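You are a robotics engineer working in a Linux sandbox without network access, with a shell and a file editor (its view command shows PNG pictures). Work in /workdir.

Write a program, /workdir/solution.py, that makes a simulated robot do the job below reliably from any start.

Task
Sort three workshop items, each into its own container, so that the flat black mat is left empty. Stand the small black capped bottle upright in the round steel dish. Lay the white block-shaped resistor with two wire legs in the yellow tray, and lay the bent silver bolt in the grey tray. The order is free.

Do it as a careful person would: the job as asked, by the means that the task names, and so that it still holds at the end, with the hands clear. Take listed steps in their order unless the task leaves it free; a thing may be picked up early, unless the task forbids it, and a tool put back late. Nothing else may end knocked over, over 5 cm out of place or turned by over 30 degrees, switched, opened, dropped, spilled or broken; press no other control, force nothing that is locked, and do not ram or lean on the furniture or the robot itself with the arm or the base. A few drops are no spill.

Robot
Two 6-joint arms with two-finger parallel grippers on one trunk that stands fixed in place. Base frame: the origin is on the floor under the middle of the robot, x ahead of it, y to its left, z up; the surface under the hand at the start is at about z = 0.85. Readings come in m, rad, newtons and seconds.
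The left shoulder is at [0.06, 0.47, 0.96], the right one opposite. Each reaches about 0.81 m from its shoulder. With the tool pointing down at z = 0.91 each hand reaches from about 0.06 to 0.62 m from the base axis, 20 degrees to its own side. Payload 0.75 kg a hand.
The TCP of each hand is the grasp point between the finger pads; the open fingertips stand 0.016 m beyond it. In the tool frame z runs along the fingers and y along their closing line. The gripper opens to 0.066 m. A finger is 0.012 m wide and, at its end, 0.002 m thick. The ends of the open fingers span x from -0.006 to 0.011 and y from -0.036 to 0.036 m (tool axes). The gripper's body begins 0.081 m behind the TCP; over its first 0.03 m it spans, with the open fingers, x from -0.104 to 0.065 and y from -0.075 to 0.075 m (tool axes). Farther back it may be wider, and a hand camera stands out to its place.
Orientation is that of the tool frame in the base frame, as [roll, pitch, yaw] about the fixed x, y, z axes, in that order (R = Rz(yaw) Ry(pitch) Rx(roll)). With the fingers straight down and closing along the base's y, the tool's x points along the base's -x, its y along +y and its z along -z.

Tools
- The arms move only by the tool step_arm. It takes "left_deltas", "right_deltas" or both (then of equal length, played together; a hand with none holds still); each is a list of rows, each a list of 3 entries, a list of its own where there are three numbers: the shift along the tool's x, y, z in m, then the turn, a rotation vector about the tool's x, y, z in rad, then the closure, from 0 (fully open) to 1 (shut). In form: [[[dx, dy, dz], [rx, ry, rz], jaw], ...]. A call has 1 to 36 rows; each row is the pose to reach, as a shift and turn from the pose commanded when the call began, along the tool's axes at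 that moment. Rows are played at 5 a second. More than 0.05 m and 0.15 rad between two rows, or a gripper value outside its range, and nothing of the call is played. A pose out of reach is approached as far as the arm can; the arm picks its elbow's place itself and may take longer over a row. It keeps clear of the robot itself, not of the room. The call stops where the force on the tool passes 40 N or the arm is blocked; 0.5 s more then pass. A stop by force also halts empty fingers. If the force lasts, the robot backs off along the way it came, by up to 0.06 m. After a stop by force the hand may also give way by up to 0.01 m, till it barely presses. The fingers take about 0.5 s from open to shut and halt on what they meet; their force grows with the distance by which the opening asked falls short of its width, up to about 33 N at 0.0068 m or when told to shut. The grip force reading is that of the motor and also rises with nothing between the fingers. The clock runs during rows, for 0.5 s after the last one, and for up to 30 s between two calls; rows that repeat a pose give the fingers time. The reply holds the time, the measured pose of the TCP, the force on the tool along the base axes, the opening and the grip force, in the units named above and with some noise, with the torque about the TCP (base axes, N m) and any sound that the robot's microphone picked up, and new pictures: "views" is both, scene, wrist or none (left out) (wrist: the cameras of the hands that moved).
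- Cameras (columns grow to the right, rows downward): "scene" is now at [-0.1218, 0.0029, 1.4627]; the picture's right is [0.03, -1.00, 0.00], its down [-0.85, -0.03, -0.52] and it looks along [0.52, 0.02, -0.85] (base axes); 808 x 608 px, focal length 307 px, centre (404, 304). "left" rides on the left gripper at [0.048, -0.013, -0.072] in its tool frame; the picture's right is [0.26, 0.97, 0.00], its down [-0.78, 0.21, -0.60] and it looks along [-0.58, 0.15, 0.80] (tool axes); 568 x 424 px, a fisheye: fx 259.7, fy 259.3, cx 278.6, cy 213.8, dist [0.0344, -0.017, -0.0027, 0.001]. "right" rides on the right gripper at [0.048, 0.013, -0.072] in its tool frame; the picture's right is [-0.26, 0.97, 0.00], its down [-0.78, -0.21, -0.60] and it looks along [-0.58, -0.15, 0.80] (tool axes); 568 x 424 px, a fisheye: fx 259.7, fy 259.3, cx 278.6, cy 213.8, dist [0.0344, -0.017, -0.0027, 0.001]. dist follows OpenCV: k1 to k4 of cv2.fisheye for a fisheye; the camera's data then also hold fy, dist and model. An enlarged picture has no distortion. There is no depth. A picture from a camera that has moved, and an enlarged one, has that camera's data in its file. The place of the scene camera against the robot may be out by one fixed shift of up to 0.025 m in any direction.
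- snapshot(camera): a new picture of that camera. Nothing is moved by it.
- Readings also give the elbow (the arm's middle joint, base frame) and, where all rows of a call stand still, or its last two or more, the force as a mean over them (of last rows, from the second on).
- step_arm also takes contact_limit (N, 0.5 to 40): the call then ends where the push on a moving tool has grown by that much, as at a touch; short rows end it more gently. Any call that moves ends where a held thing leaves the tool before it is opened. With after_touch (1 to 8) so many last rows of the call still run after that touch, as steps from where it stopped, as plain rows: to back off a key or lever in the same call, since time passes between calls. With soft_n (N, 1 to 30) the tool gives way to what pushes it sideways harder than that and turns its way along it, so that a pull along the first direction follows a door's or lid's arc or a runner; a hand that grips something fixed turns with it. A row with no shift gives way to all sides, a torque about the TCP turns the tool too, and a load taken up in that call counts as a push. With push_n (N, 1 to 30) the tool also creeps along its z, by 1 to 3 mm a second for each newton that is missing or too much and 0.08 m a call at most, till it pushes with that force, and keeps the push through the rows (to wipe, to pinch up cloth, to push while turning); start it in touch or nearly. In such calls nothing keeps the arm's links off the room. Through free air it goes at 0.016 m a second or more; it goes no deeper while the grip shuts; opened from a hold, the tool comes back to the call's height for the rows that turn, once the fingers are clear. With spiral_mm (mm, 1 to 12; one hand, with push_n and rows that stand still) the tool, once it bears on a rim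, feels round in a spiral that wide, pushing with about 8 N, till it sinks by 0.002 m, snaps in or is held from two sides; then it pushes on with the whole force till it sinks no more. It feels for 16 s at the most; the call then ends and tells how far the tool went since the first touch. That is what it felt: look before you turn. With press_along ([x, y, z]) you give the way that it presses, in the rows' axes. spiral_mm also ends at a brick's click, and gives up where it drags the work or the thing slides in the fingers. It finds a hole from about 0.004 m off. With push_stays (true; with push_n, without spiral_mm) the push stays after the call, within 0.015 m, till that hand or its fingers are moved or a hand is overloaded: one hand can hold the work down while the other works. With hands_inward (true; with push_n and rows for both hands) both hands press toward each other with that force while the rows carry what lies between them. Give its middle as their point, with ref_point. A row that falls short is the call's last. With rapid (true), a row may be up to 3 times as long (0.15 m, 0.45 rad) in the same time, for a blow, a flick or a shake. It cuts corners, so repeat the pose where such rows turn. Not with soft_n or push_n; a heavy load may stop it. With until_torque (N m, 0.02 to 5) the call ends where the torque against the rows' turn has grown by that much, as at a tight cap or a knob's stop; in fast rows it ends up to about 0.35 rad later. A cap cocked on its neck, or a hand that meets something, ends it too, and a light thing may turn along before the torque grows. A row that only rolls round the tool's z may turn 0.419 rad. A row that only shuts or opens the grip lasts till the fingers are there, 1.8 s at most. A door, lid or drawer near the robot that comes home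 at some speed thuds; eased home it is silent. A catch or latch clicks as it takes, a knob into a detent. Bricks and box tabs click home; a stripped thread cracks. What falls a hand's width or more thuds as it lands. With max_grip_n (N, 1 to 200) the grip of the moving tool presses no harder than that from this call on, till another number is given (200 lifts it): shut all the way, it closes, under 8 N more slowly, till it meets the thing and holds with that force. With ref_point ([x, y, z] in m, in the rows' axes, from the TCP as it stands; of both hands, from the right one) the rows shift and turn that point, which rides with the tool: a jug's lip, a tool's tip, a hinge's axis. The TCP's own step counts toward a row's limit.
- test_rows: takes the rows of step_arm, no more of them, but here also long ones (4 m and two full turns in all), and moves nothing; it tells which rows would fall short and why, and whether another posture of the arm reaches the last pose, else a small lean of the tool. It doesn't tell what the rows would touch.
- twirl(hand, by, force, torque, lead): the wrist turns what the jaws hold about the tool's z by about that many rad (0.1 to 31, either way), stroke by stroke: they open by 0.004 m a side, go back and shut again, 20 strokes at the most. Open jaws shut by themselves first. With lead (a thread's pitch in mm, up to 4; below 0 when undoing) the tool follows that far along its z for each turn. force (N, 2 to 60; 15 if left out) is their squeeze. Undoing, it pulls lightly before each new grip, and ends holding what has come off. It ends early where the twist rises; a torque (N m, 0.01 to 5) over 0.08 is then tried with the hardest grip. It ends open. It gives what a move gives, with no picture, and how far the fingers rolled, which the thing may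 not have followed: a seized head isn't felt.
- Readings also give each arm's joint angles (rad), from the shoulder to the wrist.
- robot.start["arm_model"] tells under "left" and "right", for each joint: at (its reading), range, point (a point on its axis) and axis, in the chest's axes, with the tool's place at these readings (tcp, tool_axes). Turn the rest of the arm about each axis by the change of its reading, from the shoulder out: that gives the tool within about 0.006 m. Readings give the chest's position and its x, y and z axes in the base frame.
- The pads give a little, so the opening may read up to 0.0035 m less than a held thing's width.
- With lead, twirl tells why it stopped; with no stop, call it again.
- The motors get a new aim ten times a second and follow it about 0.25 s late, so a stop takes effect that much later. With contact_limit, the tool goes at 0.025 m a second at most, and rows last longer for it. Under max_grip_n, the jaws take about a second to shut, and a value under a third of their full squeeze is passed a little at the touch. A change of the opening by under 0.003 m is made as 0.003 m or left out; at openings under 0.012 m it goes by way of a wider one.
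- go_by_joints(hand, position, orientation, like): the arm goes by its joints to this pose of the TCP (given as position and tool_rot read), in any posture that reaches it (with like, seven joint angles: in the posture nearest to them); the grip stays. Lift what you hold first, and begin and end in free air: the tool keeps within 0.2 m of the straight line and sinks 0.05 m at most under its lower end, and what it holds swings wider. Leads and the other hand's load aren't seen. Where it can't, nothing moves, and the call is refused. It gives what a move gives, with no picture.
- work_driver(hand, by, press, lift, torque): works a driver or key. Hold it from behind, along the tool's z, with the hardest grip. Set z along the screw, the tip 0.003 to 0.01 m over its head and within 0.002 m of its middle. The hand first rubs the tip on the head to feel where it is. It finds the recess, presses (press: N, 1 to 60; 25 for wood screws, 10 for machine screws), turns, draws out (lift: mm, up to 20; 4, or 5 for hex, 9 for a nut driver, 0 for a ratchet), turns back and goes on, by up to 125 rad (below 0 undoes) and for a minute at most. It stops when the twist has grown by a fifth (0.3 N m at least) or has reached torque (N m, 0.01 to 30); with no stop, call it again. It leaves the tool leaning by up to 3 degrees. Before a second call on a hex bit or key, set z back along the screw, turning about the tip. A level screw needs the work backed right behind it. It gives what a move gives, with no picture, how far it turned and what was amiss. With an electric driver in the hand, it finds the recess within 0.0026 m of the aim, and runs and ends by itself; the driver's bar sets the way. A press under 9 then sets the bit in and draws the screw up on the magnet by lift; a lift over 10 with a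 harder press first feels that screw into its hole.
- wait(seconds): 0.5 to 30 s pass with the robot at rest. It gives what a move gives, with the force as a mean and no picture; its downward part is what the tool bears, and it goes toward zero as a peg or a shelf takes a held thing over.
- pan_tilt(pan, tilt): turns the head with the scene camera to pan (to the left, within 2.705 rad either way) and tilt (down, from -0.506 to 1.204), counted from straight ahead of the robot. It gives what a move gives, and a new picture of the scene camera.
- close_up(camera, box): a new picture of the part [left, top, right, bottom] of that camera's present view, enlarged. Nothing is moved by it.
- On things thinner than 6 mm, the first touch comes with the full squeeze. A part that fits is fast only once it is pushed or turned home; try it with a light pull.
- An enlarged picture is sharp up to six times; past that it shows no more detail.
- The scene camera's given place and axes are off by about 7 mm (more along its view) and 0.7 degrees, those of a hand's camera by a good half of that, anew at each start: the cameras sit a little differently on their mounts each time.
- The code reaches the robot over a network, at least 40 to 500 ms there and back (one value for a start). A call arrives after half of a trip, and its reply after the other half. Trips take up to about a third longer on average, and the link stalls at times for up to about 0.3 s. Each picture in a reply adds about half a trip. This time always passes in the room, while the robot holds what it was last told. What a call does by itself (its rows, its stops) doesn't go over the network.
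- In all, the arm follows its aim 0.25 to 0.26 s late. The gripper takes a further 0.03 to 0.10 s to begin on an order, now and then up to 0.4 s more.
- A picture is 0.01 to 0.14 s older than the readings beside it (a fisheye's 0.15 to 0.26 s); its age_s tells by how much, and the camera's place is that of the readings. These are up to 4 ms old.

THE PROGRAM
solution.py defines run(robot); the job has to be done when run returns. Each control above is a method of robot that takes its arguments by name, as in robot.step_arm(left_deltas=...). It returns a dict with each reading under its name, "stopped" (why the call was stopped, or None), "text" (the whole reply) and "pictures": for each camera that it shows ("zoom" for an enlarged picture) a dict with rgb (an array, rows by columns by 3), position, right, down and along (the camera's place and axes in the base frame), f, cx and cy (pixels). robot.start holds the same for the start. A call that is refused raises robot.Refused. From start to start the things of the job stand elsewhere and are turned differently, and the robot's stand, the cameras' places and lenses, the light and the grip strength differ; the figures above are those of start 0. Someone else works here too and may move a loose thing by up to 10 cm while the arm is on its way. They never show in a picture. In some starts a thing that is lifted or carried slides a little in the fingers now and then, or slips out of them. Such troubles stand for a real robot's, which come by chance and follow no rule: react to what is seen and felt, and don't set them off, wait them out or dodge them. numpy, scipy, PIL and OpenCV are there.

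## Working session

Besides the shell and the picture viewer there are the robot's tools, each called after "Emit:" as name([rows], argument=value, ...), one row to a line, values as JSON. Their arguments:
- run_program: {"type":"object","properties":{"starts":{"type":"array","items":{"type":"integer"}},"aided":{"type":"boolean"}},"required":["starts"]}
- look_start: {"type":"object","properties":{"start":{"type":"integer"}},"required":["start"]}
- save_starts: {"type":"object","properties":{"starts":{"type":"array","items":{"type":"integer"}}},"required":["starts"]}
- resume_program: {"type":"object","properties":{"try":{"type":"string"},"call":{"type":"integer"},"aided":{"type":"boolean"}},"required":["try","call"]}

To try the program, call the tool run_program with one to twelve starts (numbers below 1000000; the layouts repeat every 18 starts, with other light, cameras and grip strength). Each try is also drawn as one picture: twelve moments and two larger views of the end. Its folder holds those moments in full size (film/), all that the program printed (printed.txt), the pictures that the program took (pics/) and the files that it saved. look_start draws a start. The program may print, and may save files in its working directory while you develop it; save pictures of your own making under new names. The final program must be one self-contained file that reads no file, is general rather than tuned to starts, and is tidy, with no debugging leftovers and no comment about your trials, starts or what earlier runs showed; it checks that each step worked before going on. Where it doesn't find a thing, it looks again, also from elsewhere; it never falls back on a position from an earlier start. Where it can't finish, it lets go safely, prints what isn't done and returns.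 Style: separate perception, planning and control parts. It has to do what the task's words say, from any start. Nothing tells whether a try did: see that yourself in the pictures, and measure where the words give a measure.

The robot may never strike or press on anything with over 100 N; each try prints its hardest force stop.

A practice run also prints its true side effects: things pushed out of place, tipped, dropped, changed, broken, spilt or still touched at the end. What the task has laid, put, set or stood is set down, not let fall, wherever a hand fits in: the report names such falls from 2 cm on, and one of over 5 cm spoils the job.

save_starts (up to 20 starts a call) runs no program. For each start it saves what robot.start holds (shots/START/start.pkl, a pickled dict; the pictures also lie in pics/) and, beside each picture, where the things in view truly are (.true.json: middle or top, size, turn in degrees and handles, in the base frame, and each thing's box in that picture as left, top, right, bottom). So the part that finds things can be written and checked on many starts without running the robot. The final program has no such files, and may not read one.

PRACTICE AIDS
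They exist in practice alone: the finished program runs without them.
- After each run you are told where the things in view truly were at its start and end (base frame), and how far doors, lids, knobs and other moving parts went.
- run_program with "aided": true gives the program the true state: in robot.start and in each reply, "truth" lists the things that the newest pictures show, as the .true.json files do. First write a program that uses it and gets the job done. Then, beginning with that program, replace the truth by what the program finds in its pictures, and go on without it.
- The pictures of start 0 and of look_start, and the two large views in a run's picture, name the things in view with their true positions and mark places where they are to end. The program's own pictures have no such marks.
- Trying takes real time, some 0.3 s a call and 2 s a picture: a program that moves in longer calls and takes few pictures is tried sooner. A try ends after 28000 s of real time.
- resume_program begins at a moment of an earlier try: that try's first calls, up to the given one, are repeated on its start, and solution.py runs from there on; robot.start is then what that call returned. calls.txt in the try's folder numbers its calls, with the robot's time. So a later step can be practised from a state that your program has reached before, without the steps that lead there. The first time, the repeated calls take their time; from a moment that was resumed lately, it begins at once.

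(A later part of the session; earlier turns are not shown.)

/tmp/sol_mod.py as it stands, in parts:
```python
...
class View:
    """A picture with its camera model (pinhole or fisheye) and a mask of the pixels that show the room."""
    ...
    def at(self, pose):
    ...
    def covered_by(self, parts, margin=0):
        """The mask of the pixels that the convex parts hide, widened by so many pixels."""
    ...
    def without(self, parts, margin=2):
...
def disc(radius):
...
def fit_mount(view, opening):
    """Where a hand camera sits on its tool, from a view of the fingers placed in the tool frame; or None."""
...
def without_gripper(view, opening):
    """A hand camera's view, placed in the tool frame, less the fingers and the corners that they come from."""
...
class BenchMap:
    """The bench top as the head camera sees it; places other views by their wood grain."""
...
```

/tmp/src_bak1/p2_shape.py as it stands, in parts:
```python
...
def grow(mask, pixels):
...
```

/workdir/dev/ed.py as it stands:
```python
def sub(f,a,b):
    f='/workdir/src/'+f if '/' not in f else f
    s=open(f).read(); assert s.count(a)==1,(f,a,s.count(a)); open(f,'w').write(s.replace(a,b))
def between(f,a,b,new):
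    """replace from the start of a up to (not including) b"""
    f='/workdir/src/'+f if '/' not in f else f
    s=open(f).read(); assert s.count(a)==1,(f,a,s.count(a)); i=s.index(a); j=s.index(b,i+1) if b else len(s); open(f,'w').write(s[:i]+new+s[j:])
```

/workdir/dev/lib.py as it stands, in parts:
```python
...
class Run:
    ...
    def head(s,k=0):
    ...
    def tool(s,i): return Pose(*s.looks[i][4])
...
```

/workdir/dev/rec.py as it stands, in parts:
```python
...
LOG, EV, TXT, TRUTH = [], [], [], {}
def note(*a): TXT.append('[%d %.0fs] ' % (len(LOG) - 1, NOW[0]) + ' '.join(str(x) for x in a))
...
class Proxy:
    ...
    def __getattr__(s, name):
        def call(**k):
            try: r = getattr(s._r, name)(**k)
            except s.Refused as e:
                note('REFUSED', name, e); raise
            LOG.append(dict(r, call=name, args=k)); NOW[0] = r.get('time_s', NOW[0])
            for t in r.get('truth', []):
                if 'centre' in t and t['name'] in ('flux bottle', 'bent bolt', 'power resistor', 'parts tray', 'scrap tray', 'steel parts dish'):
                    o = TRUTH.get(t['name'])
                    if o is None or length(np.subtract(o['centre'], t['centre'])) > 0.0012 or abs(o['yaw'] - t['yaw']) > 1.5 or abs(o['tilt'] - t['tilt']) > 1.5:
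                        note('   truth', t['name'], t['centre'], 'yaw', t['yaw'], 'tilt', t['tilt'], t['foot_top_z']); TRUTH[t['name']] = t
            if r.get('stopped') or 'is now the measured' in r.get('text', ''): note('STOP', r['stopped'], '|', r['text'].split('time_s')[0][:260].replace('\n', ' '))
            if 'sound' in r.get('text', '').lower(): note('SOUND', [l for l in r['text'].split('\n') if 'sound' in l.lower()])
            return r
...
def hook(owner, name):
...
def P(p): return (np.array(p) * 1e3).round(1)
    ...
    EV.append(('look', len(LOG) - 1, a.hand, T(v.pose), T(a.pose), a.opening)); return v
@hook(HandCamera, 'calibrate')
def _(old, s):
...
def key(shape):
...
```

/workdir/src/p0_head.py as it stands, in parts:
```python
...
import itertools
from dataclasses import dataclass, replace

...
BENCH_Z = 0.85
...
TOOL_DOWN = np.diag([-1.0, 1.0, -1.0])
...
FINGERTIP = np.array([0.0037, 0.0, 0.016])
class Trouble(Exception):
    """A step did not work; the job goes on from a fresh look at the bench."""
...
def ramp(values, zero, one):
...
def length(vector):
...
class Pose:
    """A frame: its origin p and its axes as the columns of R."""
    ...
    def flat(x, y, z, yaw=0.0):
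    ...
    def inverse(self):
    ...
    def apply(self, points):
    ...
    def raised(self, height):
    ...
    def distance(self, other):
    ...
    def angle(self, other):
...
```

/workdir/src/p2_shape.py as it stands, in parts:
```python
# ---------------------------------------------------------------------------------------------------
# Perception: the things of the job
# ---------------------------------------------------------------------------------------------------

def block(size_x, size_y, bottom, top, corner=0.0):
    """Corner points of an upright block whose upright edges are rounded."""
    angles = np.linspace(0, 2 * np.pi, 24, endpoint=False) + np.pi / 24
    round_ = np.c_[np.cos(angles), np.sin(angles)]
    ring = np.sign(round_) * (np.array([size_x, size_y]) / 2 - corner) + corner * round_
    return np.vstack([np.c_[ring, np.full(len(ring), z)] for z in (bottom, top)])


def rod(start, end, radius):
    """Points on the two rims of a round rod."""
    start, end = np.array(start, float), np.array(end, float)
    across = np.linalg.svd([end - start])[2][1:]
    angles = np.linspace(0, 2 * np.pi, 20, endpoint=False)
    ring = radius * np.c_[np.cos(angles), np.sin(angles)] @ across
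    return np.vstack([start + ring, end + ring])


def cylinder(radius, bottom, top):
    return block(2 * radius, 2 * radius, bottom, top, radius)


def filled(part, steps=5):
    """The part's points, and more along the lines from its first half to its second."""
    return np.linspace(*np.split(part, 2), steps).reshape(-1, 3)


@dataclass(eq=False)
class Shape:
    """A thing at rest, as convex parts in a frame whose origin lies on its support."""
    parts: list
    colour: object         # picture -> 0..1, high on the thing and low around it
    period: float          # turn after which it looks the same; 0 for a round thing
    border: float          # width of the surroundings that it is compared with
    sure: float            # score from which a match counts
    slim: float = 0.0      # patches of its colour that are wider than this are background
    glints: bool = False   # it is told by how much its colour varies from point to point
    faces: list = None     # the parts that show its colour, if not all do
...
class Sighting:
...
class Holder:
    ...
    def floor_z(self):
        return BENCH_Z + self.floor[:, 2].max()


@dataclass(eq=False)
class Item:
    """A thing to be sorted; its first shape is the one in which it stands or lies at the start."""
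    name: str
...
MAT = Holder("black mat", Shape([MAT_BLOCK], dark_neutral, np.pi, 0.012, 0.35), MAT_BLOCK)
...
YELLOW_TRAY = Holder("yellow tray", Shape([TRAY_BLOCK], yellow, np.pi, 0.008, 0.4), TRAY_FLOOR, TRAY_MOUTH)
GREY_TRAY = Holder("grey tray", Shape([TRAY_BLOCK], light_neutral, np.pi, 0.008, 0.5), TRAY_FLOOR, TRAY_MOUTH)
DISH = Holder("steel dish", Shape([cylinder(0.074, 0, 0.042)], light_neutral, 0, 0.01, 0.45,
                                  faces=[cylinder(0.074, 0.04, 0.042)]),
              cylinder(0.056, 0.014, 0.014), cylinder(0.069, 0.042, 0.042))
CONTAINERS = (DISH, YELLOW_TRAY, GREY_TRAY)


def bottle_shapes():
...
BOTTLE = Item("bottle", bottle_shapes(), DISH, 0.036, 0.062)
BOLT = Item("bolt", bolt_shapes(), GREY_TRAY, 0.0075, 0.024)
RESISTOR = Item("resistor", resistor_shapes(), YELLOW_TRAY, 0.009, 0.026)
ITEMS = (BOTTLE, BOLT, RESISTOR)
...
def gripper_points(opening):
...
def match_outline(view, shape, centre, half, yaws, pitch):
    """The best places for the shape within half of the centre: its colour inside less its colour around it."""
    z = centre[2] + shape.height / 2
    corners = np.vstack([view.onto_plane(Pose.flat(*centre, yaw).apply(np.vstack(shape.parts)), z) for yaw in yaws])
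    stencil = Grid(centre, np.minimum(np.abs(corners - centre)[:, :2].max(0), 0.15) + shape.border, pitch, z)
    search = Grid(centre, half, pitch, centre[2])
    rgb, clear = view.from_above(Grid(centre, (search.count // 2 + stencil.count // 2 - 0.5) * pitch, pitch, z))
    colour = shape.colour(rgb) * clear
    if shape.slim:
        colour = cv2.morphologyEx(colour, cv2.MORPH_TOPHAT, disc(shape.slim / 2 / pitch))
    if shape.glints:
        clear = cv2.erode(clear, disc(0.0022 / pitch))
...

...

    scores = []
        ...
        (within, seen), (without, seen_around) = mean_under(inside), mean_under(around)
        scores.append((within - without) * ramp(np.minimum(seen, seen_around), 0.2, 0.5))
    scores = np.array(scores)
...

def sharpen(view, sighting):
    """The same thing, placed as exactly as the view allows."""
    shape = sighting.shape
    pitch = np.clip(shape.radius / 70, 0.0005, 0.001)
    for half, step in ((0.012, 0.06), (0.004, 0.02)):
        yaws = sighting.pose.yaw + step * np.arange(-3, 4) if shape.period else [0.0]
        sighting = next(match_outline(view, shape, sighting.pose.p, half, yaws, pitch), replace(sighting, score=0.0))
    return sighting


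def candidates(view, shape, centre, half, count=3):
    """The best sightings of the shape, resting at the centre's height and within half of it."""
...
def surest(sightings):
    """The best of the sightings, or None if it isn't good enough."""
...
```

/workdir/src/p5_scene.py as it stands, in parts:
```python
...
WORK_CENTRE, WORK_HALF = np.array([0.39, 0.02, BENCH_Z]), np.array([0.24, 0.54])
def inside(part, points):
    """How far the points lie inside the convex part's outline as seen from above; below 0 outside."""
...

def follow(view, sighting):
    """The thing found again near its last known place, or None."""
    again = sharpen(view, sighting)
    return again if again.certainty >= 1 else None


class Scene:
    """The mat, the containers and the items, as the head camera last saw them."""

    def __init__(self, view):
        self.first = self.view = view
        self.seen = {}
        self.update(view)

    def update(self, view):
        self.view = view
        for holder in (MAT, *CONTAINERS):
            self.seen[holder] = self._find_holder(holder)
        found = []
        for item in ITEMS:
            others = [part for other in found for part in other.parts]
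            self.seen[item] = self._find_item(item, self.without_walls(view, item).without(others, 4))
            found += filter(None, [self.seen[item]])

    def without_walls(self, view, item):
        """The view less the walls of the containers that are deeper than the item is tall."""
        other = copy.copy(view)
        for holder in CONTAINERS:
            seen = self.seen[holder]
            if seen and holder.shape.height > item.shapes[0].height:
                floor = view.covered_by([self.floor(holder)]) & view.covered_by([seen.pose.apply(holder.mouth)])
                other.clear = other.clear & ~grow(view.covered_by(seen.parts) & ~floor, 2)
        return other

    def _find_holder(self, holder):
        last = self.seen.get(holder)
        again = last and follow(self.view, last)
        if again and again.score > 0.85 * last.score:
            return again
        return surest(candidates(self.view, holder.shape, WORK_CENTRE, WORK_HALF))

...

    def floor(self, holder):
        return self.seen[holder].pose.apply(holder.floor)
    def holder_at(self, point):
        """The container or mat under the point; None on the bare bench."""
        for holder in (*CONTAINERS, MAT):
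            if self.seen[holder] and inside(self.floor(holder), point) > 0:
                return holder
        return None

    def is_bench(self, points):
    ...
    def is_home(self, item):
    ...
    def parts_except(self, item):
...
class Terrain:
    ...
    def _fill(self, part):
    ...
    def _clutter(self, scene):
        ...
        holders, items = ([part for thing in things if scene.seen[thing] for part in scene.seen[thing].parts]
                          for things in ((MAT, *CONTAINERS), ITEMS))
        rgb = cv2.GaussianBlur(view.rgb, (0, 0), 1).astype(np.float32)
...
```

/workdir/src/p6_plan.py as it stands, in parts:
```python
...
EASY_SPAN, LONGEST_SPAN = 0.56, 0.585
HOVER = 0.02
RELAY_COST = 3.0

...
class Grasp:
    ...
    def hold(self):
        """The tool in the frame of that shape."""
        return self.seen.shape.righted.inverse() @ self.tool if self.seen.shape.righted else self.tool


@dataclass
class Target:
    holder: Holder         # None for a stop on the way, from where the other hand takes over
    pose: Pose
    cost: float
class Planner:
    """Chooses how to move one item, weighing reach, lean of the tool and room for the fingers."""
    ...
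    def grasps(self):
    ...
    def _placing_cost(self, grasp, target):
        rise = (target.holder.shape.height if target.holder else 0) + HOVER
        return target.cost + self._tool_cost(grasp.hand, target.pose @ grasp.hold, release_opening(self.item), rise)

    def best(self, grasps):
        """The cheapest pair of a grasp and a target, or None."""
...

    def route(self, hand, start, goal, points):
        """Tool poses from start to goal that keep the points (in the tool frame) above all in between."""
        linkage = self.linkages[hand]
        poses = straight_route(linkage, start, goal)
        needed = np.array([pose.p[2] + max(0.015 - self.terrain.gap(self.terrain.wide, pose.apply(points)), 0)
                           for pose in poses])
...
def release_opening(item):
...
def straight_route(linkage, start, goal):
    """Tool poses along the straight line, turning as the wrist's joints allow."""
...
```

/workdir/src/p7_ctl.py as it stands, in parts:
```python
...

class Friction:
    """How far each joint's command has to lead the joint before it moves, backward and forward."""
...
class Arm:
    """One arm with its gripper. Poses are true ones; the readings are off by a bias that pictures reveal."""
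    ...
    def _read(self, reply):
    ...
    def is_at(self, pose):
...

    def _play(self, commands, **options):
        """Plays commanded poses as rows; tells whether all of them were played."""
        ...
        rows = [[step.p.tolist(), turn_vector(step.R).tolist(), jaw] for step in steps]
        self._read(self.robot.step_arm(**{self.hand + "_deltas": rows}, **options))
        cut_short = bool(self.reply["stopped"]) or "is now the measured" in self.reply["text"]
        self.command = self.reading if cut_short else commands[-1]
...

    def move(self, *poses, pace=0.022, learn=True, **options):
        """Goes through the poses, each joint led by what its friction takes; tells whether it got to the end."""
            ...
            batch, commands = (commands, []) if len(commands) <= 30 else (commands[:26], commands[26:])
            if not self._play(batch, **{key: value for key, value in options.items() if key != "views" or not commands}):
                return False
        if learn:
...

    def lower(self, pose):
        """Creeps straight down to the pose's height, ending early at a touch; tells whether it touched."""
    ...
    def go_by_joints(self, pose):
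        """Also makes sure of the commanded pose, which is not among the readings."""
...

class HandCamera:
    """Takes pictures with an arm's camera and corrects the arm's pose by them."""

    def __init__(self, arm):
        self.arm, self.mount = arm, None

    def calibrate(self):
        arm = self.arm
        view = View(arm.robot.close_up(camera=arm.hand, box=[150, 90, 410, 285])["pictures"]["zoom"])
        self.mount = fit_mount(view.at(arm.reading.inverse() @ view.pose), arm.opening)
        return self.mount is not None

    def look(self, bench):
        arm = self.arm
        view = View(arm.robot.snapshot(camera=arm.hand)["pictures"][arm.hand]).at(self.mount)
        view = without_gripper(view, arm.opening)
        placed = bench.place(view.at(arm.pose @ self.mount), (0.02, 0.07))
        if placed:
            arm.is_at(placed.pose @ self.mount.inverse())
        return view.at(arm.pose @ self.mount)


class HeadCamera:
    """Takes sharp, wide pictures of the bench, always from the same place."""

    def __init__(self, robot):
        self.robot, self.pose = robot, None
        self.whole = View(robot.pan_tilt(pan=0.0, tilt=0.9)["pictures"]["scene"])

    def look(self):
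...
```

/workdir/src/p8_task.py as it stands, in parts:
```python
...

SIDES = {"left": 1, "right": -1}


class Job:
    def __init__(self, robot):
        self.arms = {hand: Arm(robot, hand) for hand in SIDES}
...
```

View /tmp/a.png

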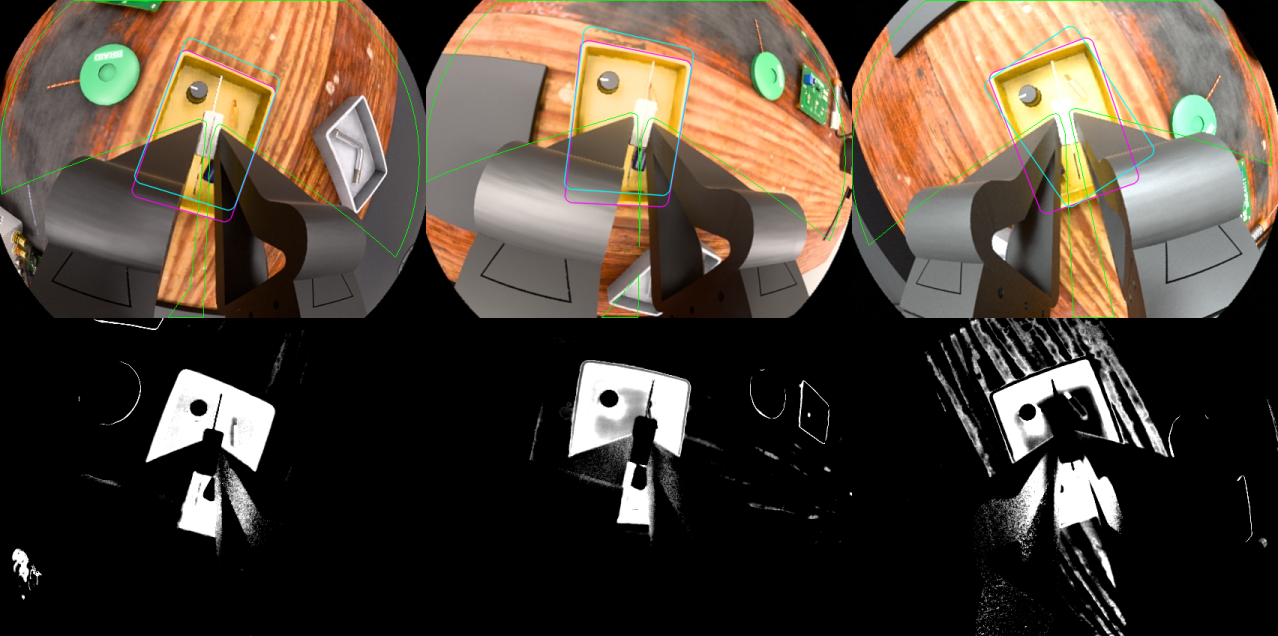

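```bash
cd /workdir/dev; cp -r ../src ../src_v1; cat > e1.py <<'E'
from ed import *
sub('p2_shape.py','''        colour = cv2.morphologyEx(colour, cv2.MORPH_TOPHAT, disc(shape.slim / 2 / pitch))
''','''        patch = disc(shape.slim / 2 / pitch)
        colour = np.maximum(colour - cv2.dilate(cv2.erode(colour + 1 - clear, patch) * clear, patch), 0)
''')
sub('p2_shape.py','''ramp(np.minimum(seen, seen_around), 0.2, 0.5))''','''ramp(np.minimum(seen, seen_around), 0.15, 0.35))''')
sub('p2_shape.py','''def sharpen(view, sighting):
    """The same thing, placed as exactly as the view allows."""
    shape = sighting.shape
    pitch = np.clip(shape.radius / 70, 0.0005, 0.001)
    for half, step in ((0.012, 0.06), (0.004, 0.02)):
        yaws = sighting.pose.yaw + step * np.arange(-3, 4) if shape.period else [0.0]
        sighting = next(match_outline(view, shape, sighting.pose.p, half, yaws, pitch), replace(sighting, score=0.0))
    return sighting
''','''def match_near(view, sighting, half=0.003, turn_step=0.02):
    """The best match of the same shape close to a sighting."""
    shape = sighting.shape
    yaws = sighting.pose.yaw + turn_step * np.arange(-3, 4) if shape.period else [0.0]
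    matches = match_outline(view, shape, sighting.pose.p, half, yaws, np.clip(shape.radius / 70, 0.0005, 0.001))
    return next(matches, replace(sighting, score=0.0))


def sharpen(view, sighting):
    """The same thing, placed as exactly as the view allows."""
    return match_near(view, match_near(view, sighting, 0.012, 0.06))
''')
sub('p2_shape.py','''CONTAINERS = (DISH, YELLOW_TRAY, GREY_TRAY)
''','''CONTAINERS = (DISH, YELLOW_TRAY, GREY_TRAY)
HOLDERS = (*CONTAINERS, MAT)
''')
between('p5_scene.py','def follow(','    def floor(self','''def follow(view, sighting):
    """The thing found again near its last known place, or None."""
    return surest([sharpen(view, sighting)])


class Scene:
    """The mat, the containers and the items, as they were last seen."""

    def __init__(self, view):
        self.first = self.view = view
        self.seen = dict.fromkeys((*HOLDERS, *ITEMS))
        self.witnessed = {}    # what a hand camera has seen from close by
        self.doubts = []       # items, each with a place where a hand camera has not found it
        self.update(view)

    def update(self, view):
        """Takes in a new picture from the head camera."""
        self.view = view
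        for thing, last in self.seen.items():
            again = last and follow(self.unobstructed(view, thing), last)
            self.seen[thing] = again if again and again.score > 0.85 * last.score else None
        for thing in self.seen:
            self.seen[thing] = self.seen[thing] or self._find(thing)

    def _find(self, thing):
        sightings = self._search(thing, self.view, WORK_CENTRE, WORK_HALF)
        if known := self.witnessed.get(thing):
            sightings.append(replace(known, score=known.shape.sure + match_near(self.view, known).score))
        return surest(sightings)

    def spot(self, thing, view, centre, half):
        """Looks for the thing in a hand camera's view; the head's picture helps to tell look-alikes apart."""
        sightings = [sighting for sighting in self._search(thing, view, centre, half) if sighting.certainty >= 1]
        return max(sightings, key=lambda sighting: sighting.score + match_near(self.view, sighting).score, default=None)

    def _search(self, thing, view, centre, half):
        """Sightings within half of the centre. An item may rest on the mat, in any container or on the bench."""
        if thing in HOLDERS:
            return candidates(view, thing.shape, centre, half)
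        view, sightings = self.unobstructed(view, thing), []
        for holder in (*filter(self.seen.get, HOLDERS), None):
            middle, reach = (self.seen[holder].pose.p, holder.shape.radius) if holder else (centre, half)
            low = np.maximum(centre[:2] - half, middle[:2] - reach)
            high = np.minimum(centre[:2] + half, middle[:2] + reach)
            if np.all(low < high):
                place = np.r_[(low + high) / 2, holder.floor_z if holder else BENCH_Z]
                sightings += [self._discounted(thing, sighting, holder) for shape in thing.shapes
                              for sighting in candidates(view, shape, place, (high - low) / 2)
                              if self.holder_at(sighting.pose.p) is holder]
        return sightings

    def _discounted(self, item, sighting, holder):
        """Off the mat only what is new counts, and a place counts less each time the item wasn't there."""
        score = sighting.score
        if holder is not MAT:
            score -= match_near(self.unobstructed(self.first, item), sighting).score
        misses = sum(other is item and length(place - sighting.pose.p) < 0.015 for other, place in self.doubts)
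        return replace(sighting, score=score * 0.7 ** misses)

    def witness(self, thing, sighting):
        self.seen[thing] = self.witnessed[thing] = sighting

    def forget(self, thing):
        self.seen[thing] = self.witnessed[thing] = None

    def doubt(self, item):
        self.doubts.append((item, self.seen[item].pose.p))
        self.forget(item)

    def has_moved(self, container, view):
        """Whether a hand camera above the container's last known place sees it gone from there."""
        last = self.seen[container]
        in_place = match_near(view, last).score
        elsewhere = surest(candidates(view, last.shape, last.pose.p, 0.1, count=1))
        return in_place < 0.2 or bool(elsewhere and elsewhere.score > in_place + 0.2
                                      and elsewhere.pose.distance(last.pose) > 0.012)

    def unobstructed(self, view, thing):
        """For an item: the view less the other items and the walls of the containers that are deeper than it."""
        if thing in HOLDERS:
            return view
        view = view.without(self.parts_except(thing), 4)
        for holder in filter(self.seen.get, CONTAINERS):
            seen = self.seen[holder]
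            if holder.shape.height > thing.shapes[0].height:
                floor = view.covered_by([self.floor(holder)]) & view.covered_by([seen.pose.apply(holder.mouth)])
                view.clear &= ~grow(view.covered_by(seen.parts) & ~floor, 2)
        return view

''')
sub('p5_scene.py','''        for holder in (*CONTAINERS, MAT):
            if self.seen[holder] and inside(self.floor(holder), point) > 0:
                return holder
        return None
''','''        return next((holder for holder in filter(self.seen.get, HOLDERS) if inside(self.floor(holder), point) > 0), None)
''')
sub('p5_scene.py','''        for holder in (MAT, *CONTAINERS):
            if scene.seen[holder]:
                self._fill(*scene.seen[holder].parts)
                self._fill(scene.floor(holder))
''','''        for holder in filter(scene.seen.get, HOLDERS):
            self._fill(*scene.seen[holder].parts)
            self._fill(scene.floor(holder))
''')
sub('p5_scene.py','''for things in ((MAT, *CONTAINERS), ITEMS))''','''for things in (HOLDERS, ITEMS))''')

# planning
sub('p6_plan.py','''        return self.seen.shape.righted.inverse() @ self.tool if self.seen.shape.righted else self.tool
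''','''        return self.seen.shape.righted.inverse() @ self.tool if self.seen.shape.righted else self.tool

    @property
    def slack(self):
        """How far the thing can slide down in the fingers before it is out of them."""
        return self.shape.height - self.hold.apply(FINGERTIP)[2]
''')
sub('p6_plan.py','''        rise = (target.holder.shape.height if target.holder else 0) + HOVER
''','''        rise = (target.holder.depth if target.holder else 0) + grasp.slack + HEADROOM
''')
sub('p6_plan.py','HOVER = 0.02\n','HOVER, HEADROOM = 0.02, 0.01\n')
sub('p6_plan.py','''    def route(self, hand, start, goal, points):
        """Tool poses from start to goal that keep the points (in the tool frame) above all in between."""
        linkage = self.linkages[hand]
        poses = straight_route(linkage, start, goal)
        needed = np.array([pose.p[2] + max(0.015 - self''','''    def route(self, hand, start, goal, points, margin):
        """Tool poses from start to goal that keep the points (in the tool frame) above all in between."""
        poses = straight_route(self.linkages[hand], start, goal)
        needed = np.array([pose.p[2] + max(margin - self''')
sub('p2_shape.py','''        return BENCH_Z + self.floor[:, 2].max()
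''','''        return BENCH_Z + self.floor[:, 2].max()

    @property
    def depth(self):
        return self.shape.height - self.floor[:, 2].max()
''')

# control
between('p7_ctl.py','    def lower(self','class HandCamera','''    def lower(self, height):
        """Creeps straight down till the tool is at the height or touches something; tells whether it touched."""
        free, aim = min(max(self.lift, 4.0), 8.0), self.pose.p[2]
        while (left := self.pose.p[2] - height) > 0.0005:
            aim = min(aim, self.pose.p[2]) - min(0.7 * left + 0.0003, 0.003)
            if not self.move(self.pose.raised(aim - self.pose.p[2]), pace=0.003, learn=False):
                return True
            lag = self.pose.p[2] - aim
            if lag > 0.008 or self.lift > free + 5 and lag > min(left, 0.0035):
                return True
        return False

    def set_opening(self, opening):
        self.asked_opening = opening
        self._play([self.command] * 4)

    def park(self):
        """Goes up and out to the side, where it hides nothing of the bench from the head camera."""
        rest = Pose(np.array([0.27, 0.52 * SIDES[self.hand], 1.1]), TOOL_DOWN)
        if self.pose.p[2] < SAFE_Z:
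            self.move(self.pose.raised(SAFE_Z - self.pose.p[2]), pace=0.012)
        self.move(*straight_route(self.linkage, self.pose, rest), pace=0.028)
        self._anchor()

    def _anchor(self):
        """Makes sure of the commanded pose, which is not among the readings."""
        pose = self.reading
        orientation = Rotation.from_matrix(pose.R).as_euler("xyz").tolist()
        try:
            self._read(self.robot.go_by_joints(hand=self.hand, position=pose.p.tolist(), orientation=orientation))
            self.command = pose
        except self.robot.Refused as refusal:
            print(f"The {self.hand} arm stays as it is: {refusal}")


''')
sub('p7_ctl.py','''    def _play(self, commands, **options):''','''    def _play(self, commands):''')
sub('p7_ctl.py','''        self._read(self.robot.step_arm(**{self.hand + "_deltas": rows}, **options))
''','''        try:
            self._read(self.robot.step_arm(**{self.hand + "_deltas": rows}))
        except self.robot.Refused as refusal:
            print(f"The {self.hand} arm did not move: {refusal}")
            return False
''')
sub('p7_ctl.py','''pace=0.022, learn=True, **options):''','''pace=0.022, learn=True):''')
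sub('p7_ctl.py','''            if not self._play(batch, **{key: value for key, value in options.items() if key != "views" or not commands}):
''','''            if not self._play(batch):
''')
sub('p7_ctl.py','''class Friction:''','''SIDES = {"left": 1, "right": -1}
SAFE_Z = 0.98


class Friction:''')
between('p7_ctl.py','class HandCamera','class HeadCamera','''class HandCamera:
    """Takes pictures with an arm's camera and corrects the arm's pose by them."""

    def __init__(self, arm, bench):
        self.arm, self.bench, self.mount = arm, bench, None

    def calibrate(self):
        """Finds where the camera sits on the tool, from a picture of the fingers over the bench."""
        arm = self.arm
        for x, y in ((0.27, 0.44), (0.24, 0.38), (0.3, 0.5), (0.3, 0.3), (0.22, 0.2)):
            arm.move(Pose(np.array([x, y * SIDES[arm.hand], 1.0]), TOOL_DOWN))
            view = View(arm.robot.close_up(camera=arm.hand, box=[150, 90, 410, 285])["pictures"]["zoom"])
            self.mount = fit_mount(view.at(arm.reading.inverse() @ view.pose), arm.opening)
            if self.mount:
                self.look()
                return
        raise Trouble(f"the {arm.hand} camera doesn't make out its fingers")

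    def look(self):
        arm = self.arm
        view = View(arm.robot.snapshot(camera=arm.hand)["pictures"][arm.hand]).at(self.mount)
        view = without_gripper(view, arm.opening)
        placed = self.bench.place(view.at(arm.pose @ self.mount), (0.02, 0.07))
        if placed:
            arm.is_at(placed.pose @ self.mount.inverse())
        return view.at(arm.pose @ self.mount)


''')
open('/workdir/src/p8_task.py','w').write('''# ---------------------------------------------------------------------------------------------------
# Task
# ---------------------------------------------------------------------------------------------------

ATTEMPTS, ATTEMPTS_IN_A_ROW = 8, 3


class Transfer:
    """Moves one item with one hand, from where it lies to its target."""

    def __init__(self, camera, planner, grasp):
        self.camera, self.arm, self.planner, self.grasp = camera, camera.arm, planner, grasp
        self.scene, self.item, self.seen = planner.scene, grasp.item, grasp.seen
        self.load = [grasp.hold.inverse().apply(filled(part)) for part in grasp.shape.parts]

    def do(self, target):
        source = self._reach()
        self.scene.forget(self.item)
        try:
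            self.arm.set_opening(0.0)
            self._set_down(target.pose @ self.grasp.hold, target.holder)
        except Trouble:
            self._put_back(source)
            raise
        self._check_placed(target)

    def _holds(self):
        return 0.45 * self.item.width < self.arm.opening < self.item.width + 0.005

    def _check_hold(self):
        if self.arm.asked_opening == 0 and not self._holds():
            raise Trouble(f"the {self.item.name} is not in the fingers")

    def _travel(self, goal, points, margin):
        for _ in range(3):
            self._check_hold()
            if self.arm.move(*self.planner.route(self.arm.hand, self.arm.pose, goal, points, margin)):
                return
        raise Trouble("the arm is held up")

    def _come_down(self, aim, heights):
        """Lowers the tool from height to height over the pose that aim() gives, and lines it up at each."""
        arm = self.arm
        for height in (*heights, None):
            for _ in range(3):
                goal = aim()
                if length((goal.p - arm.pose.p)[:2]) < 0.0035 and goal.angle(arm.pose) < 0.06:
                    break
                arm.move(goal.raised(arm.pose.p[2] - goal.p[2]), pace=0.008)
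            if height and not arm.move(goal.raised(height), pace=0.008):
                self._check_hold()
                raise Trouble("the hand was stopped on its way down")
        return goal

    def _reach(self):
        """Brings the open fingers around the item; returns the tool's pose there."""
        over = self.seen.shape.height - self.grasp.tool.apply(FINGERTIP)[2]
        self.arm.asked_opening = self.item.opening
        self._travel((self.seen.pose @ self.grasp.tool).raised(over + HOVER), gripper_points(self.item.opening), HOVER)
        self._recognise()
        goal = self._come_down(self._aim_at_item, (over + 0.006, 0.005))
        self.arm.lower(goal.p[2] + 0.0005)
        return goal

    def _recognise(self):
        """Makes sure from close by that the item lies as the plan has it."""
        seen = self.scene.spot(self.item, self.camera.look(), self.seen.pose.p, 0.04)
        if seen and (seen.shape is not self.seen.shape or seen.pose.distance(self.seen.pose) > 0.012):
            self.scene.witness(self.item, seen)
            raise Trouble(f"the {self.item.name} lies otherwise than it seemed")

    def _aim_at_item(self):
        self.seen = follow(self.scene.unobstructed(self.camera.look(), self.item), self.seen)
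        if not self.seen or self.seen.pose.distance(self.grasp.seen.pose) > 0.012:
            self.scene.doubt(self.item)
            raise Trouble(f"the {self.item.name} is no longer where it was")
        return self.seen.pose @ self.grasp.tool

    def _look_past_load(self):
        self._check_hold()
        view = self.camera.look()
        return view.without([self.arm.pose.apply(part) for part in self.load], 6)

    def _set_down(self, goal, container=None):
        """Carries the item, high enough in case it slides, lowers it by touch and lets go."""
        def aim():
            self._look_past_load()
            return goal

        arm, slack, depth = self.arm, self.grasp.slack, container.depth if container else 0.0
        self._travel(goal.raised(depth + slack + HEADROOM), np.vstack([gripper_points(self.item.width), *self.load]),
                     slack + HEADROOM)
        if container and self.scene.has_moved(container, self._look_past_load()):
            self.scene.forget(container)
            raise Trouble(f"the {container.name} is no longer where it was")
        self._come_down(aim, [height for height in (depth + 0.006, slack + 0.002) if height > slack])
        if arm.lower(goal.p[2] + 0.0012):
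            arm.move(arm.pose.raised(0.001))
        self._check_hold()
        self._let_go()

    def _let_go(self):
        self.arm.set_opening(max(release_opening(self.item), self.arm.opening + 0.006))
        self.arm.move(self.arm.pose.raised(self.grasp.slack + HOVER), pace=0.008)

    def _put_back(self, source):
        """Returns the item to where it was picked up or, failing that, sets it down where the hand is."""
        try:
            self._check_hold()
            self._set_down(source)
        except Trouble:
            if self._holds():
                self.arm.lower(BENCH_Z + self.grasp.hold.p[2])
            self._let_go()

    def _check_placed(self, target):
        view = self.scene.unobstructed(self.camera.look(), self.item)
        seen = follow(view, Sighting(self.grasp.shape, target.pose, 0.0))
        if seen and seen.pose.distance(target.pose) < 0.012:
            self.scene.witness(self.item, seen)


class Job:
    """Sorts the items one by one, with a fresh look at the bench after each attempt."""

    def __init__(self, robot):
        self.arms = {hand: Arm(robot, hand) for hand in SIDES}
        for arm in self.arms.values():
            arm.park()
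        self.head = HeadCamera(robot)
        self.scene = Scene(self.head.look())
        bench = BenchMap(self.scene.view)
        self.cameras = {hand: HandCamera(arm, bench) for hand, arm in self.arms.items()}

    def unsorted(self):
        return [item for item in ITEMS if not self.scene.is_home(item)]

    def do(self):
        attempts = dict.fromkeys(ITEMS, 0)
        while waiting := [item for item in self.unsorted() if attempts[item] < ATTEMPTS]:
            item = min(waiting, key=lambda item: attempts[item] // ATTEMPTS_IN_A_ROW)
            attempts[item] += 1
            try:
                if missing := [thing for thing in (item.home, item) if not self.scene.seen[thing]]:
                    attempts[item] += 1
                    self._look_around(missing[0])
                else:
                    self._transfer(item)
            except Trouble as trouble:
                print(f"Looking again: {trouble}.")
            self.scene.update(self.head.look())

    @contextmanager
    def _using(self, hand):
        """The hand's camera, ready for use; the arm is parked again afterwards."""
        camera = self.cameras[hand]
        try:
            if not camera.mount:
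                camera.calibrate()
            yield camera
        finally:
            camera.arm.park()

    def _transfer(self, item):
        planner = Planner({hand: arm.linkage for hand, arm in self.arms.items()}, self.scene, item)
        choice = planner.best(planner.grasps())
        if not choice:
            self.scene.doubt(item)
            raise Trouble(f"the {item.name} is out of reach")
        grasp, target = choice
        with self._using(grasp.hand) as camera:
            Transfer(camera, planner, grasp).do(target)

    def _look_around(self, thing):
        """Passes the hand cameras over the bench, to see what is hidden from the head."""
        for hand, side in SIDES.items():
            with self._using(hand) as camera:
                arm = camera.arm
                for x, y in LOOKOUTS:
                    above = Pose(np.array([x + 0.04, y * side, SAFE_Z]), TOOL_DOWN)
                    arm.move(*straight_route(arm.linkage, arm.pose, above))
                    if seen := self.scene.spot(thing, camera.look(), np.array([x, y * side, BENCH_Z]), 0.11):
                        self.scene.witness(thing, seen)
                        return
        raise Trouble(f"the {thing.name} is nowhere to be seen")


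def run(robot):
    job = Job(robot)
    job.do()
    for item in job.unsorted():
        print(f"Not done: the {item.name} is not in the {item.home.name}.")
    if not job.unsorted():
        print("Done: all three items are in their containers.")
''')
sub('p8_task.py','ATTEMPTS, ATTEMPTS_IN_A_ROW = 8, 3\n','''ATTEMPTS, ATTEMPTS_IN_A_ROW = 8, 3
LOOKOUTS = ((0.28, 0.38), (0.45, 0.38), (0.45, 0.23), (0.28, 0.23), (0.28, 0.07), (0.45, 0.07))
''')
sub('p0_head.py','from dataclasses import','from contextlib import contextmanager\nfrom dataclasses import')
sub('/workdir/dev/rec.py','''@hook(HandCamera, 'calibrate')''','''@hook(Scene, 'spot')
def _(old, s, t, v, c, h):
    r = old(s, t, v, c, h); note('  spot', t.name, r and '%d %.2f %s' % (key(r.shape)[1], r.score, P(r.pose.p - c))); return r
@hook(Scene, 'has_moved')
def _(old, s, t, v):
    r = old(s, t, v); note('  MOVED' if r else '  stays', t.name, '%.2f' % match_near(v, s.seen[t]).score); return r
@hook(Arm, 'lower')
def _(old, s, h):
    r = old(s, h); note(' lower', 'touched' if r else '', 'left %.1f' % (1e3 * (s.pose.p[2] - h))); return r
NAMES = {BOTTLE: 'flux bottle', BOLT: 'bent bolt', RESISTOR: 'power resistor'}
@hook(Transfer, '_check_hold')
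def _(old, s):
    t = TRUTH.get('now ' + NAMES[s.item]); a = s.arm
    if t and a.asked_opening == 0:
        rel = a.pose.inverse() @ Pose.flat(*t['centre'], np.radians(t['yaw']))
        if hasattr(s, 'rel'):
            d = a.pose.R @ (rel.p - s.rel.p); ang = np.degrees(rel.angle(s.rel))
            if length(d) > 0.004 or abs(t['tilt'] - s.tilt) > 6:
                note('SLIDE', s.item.name, 'world', P(d), 'tool', P(rel.p - s.rel.p), 'turn %.0f' % ang, 'tilt', s.tilt, t['tilt'], 'op %.1f' % (1e3 * a.opening)); s.rel, s.tilt = rel, t['tilt']
        else: s.rel, s.tilt = rel, t['tilt']
    old(s)
@hook(HandCamera, 'calibrate')''')
sub('/workdir/dev/rec.py','''                    o = TRUTH.get(t['name'])''','''                    o = TRUTH.get(t['name']); TRUTH['now ' + t['name']] = t''')
sub('/workdir/dev/s.py',"r'PLAN|","r'SLIDE|MOVED|PLAN|")
E
python e1.py; cd ..; ./build.sh dev; cd dev; cat > t22.py <<'E'
from lib import *
import sys
for st in sys.argv[1:]:
    R=Run(st); t0=time.time(); S=Scene(R.head(0)); print(st)
    for k in range(min(5,len(R.scenes))):
        if k: S.update(R.head(k))
        print('  %.1fs'%(time.time()-t0),'; '.join(t.name[:6]+(' -' if q is None else ' %.2f %s'%(q.score,(q.pose.p*1e3).round().astype(int))) for t,q in S.seen.items() if t in ITEMS),[S.is_home(i) for i in ITEMS]); t0=time.time()
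E
python t22.py 36 38 39 40
```

```text
1566 solution.py
36
  14.1s bottle 0.63 [399 171 859]; bolt 0.77 [384 105 859]; resist 0.63 [322 166 859] [False, False, False]
  7.5s bottle 0.73 [360 390 864]; bolt 0.77 [384 105 859]; resist 0.61 [323 166 859] [True, False, False]
  5.6s bottle 0.73 [360 390 864]; bolt 0.62 [ 264 -124  852]; resist 0.63 [322 166 859] [True, True, False]
  2.4s bottle 0.73 [360 390 864]; bolt 0.62 [ 264 -124  852]; resist 0.50 [413 -79 852] [True, True, True]
38
  13.3s bottle 0.63 [459 -28 859]; bolt 0.72 [411 -91 859]; resist 0.79 [395 -42 859] [False, False, False]
  7.1s bottle 0.69 [372 123 850]; bolt 0.71 [411 -91 859]; resist 0.79 [395 -42 859] [False, False, False]
  7.0s bottle 0.78 [330 213 864]; bolt 0.72 [411 -91 859]; resist 0.80 [395 -42 859] [True, False, False]
  5.2s bottle 0.78 [330 213 864]; bolt 0.65 [ 361 -332  852]; resist 0.78 [400 -36 859] [True, True, False]
  2.1s bottle 0.78 [330 213 864]; bolt 0.65 [ 361 -332  852]; resist 0.48 [ 362 -202  852] [True, True, True]
39
  13.4s bottle 0.66 [440 132 859]; bolt 0.74 [392  69 859]; resist 0.58 [356 136 859] [False, False, False]
  7.1s bottle 0.75 [378 341 864]; bolt 0.71 [393  69 859]; resist 0.57 [356 136 859] [True, False, False]
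  5.0s bottle 0.75 [378 341 864]; bolt 0.57 [325 -89 852]; resist 0.56 [356 136 859] [True, True, False]
  2.2s bottle 0.75 [378 341 864]; bolt 0.57 [325 -88 852]; resist 0.50 [458 -14 852] [True, True, True]
40
  13.6s bottle 0.66 [514 -23 859]; bolt 0.68 [465 -85 859]; resist 0.48 [438 -27 859] [False, False, False]
  7.6s bottle 0.73 [442 199 864]; bolt 0.67 [464 -85 859]; resist 0.45 [438 -27 859] [True, False, False]
  5.4s bottle 0.73 [442 199 864]; bolt 0.60 [ 401 -306  852]; resist 0.49 [440 -24 859] [True, True, False]
  2.2s bottle 0.73 [442 199 864]; bolt 0.60 [ 401 -306  852]; resist 0.40 [523 -49 859] [True, True, False]
  2.5s bottle 0.73 [442 199 864]; bolt 0.60 [ 401 -306  852]; resist 0.32 [ 516 -242  852] [True, True, True]
```

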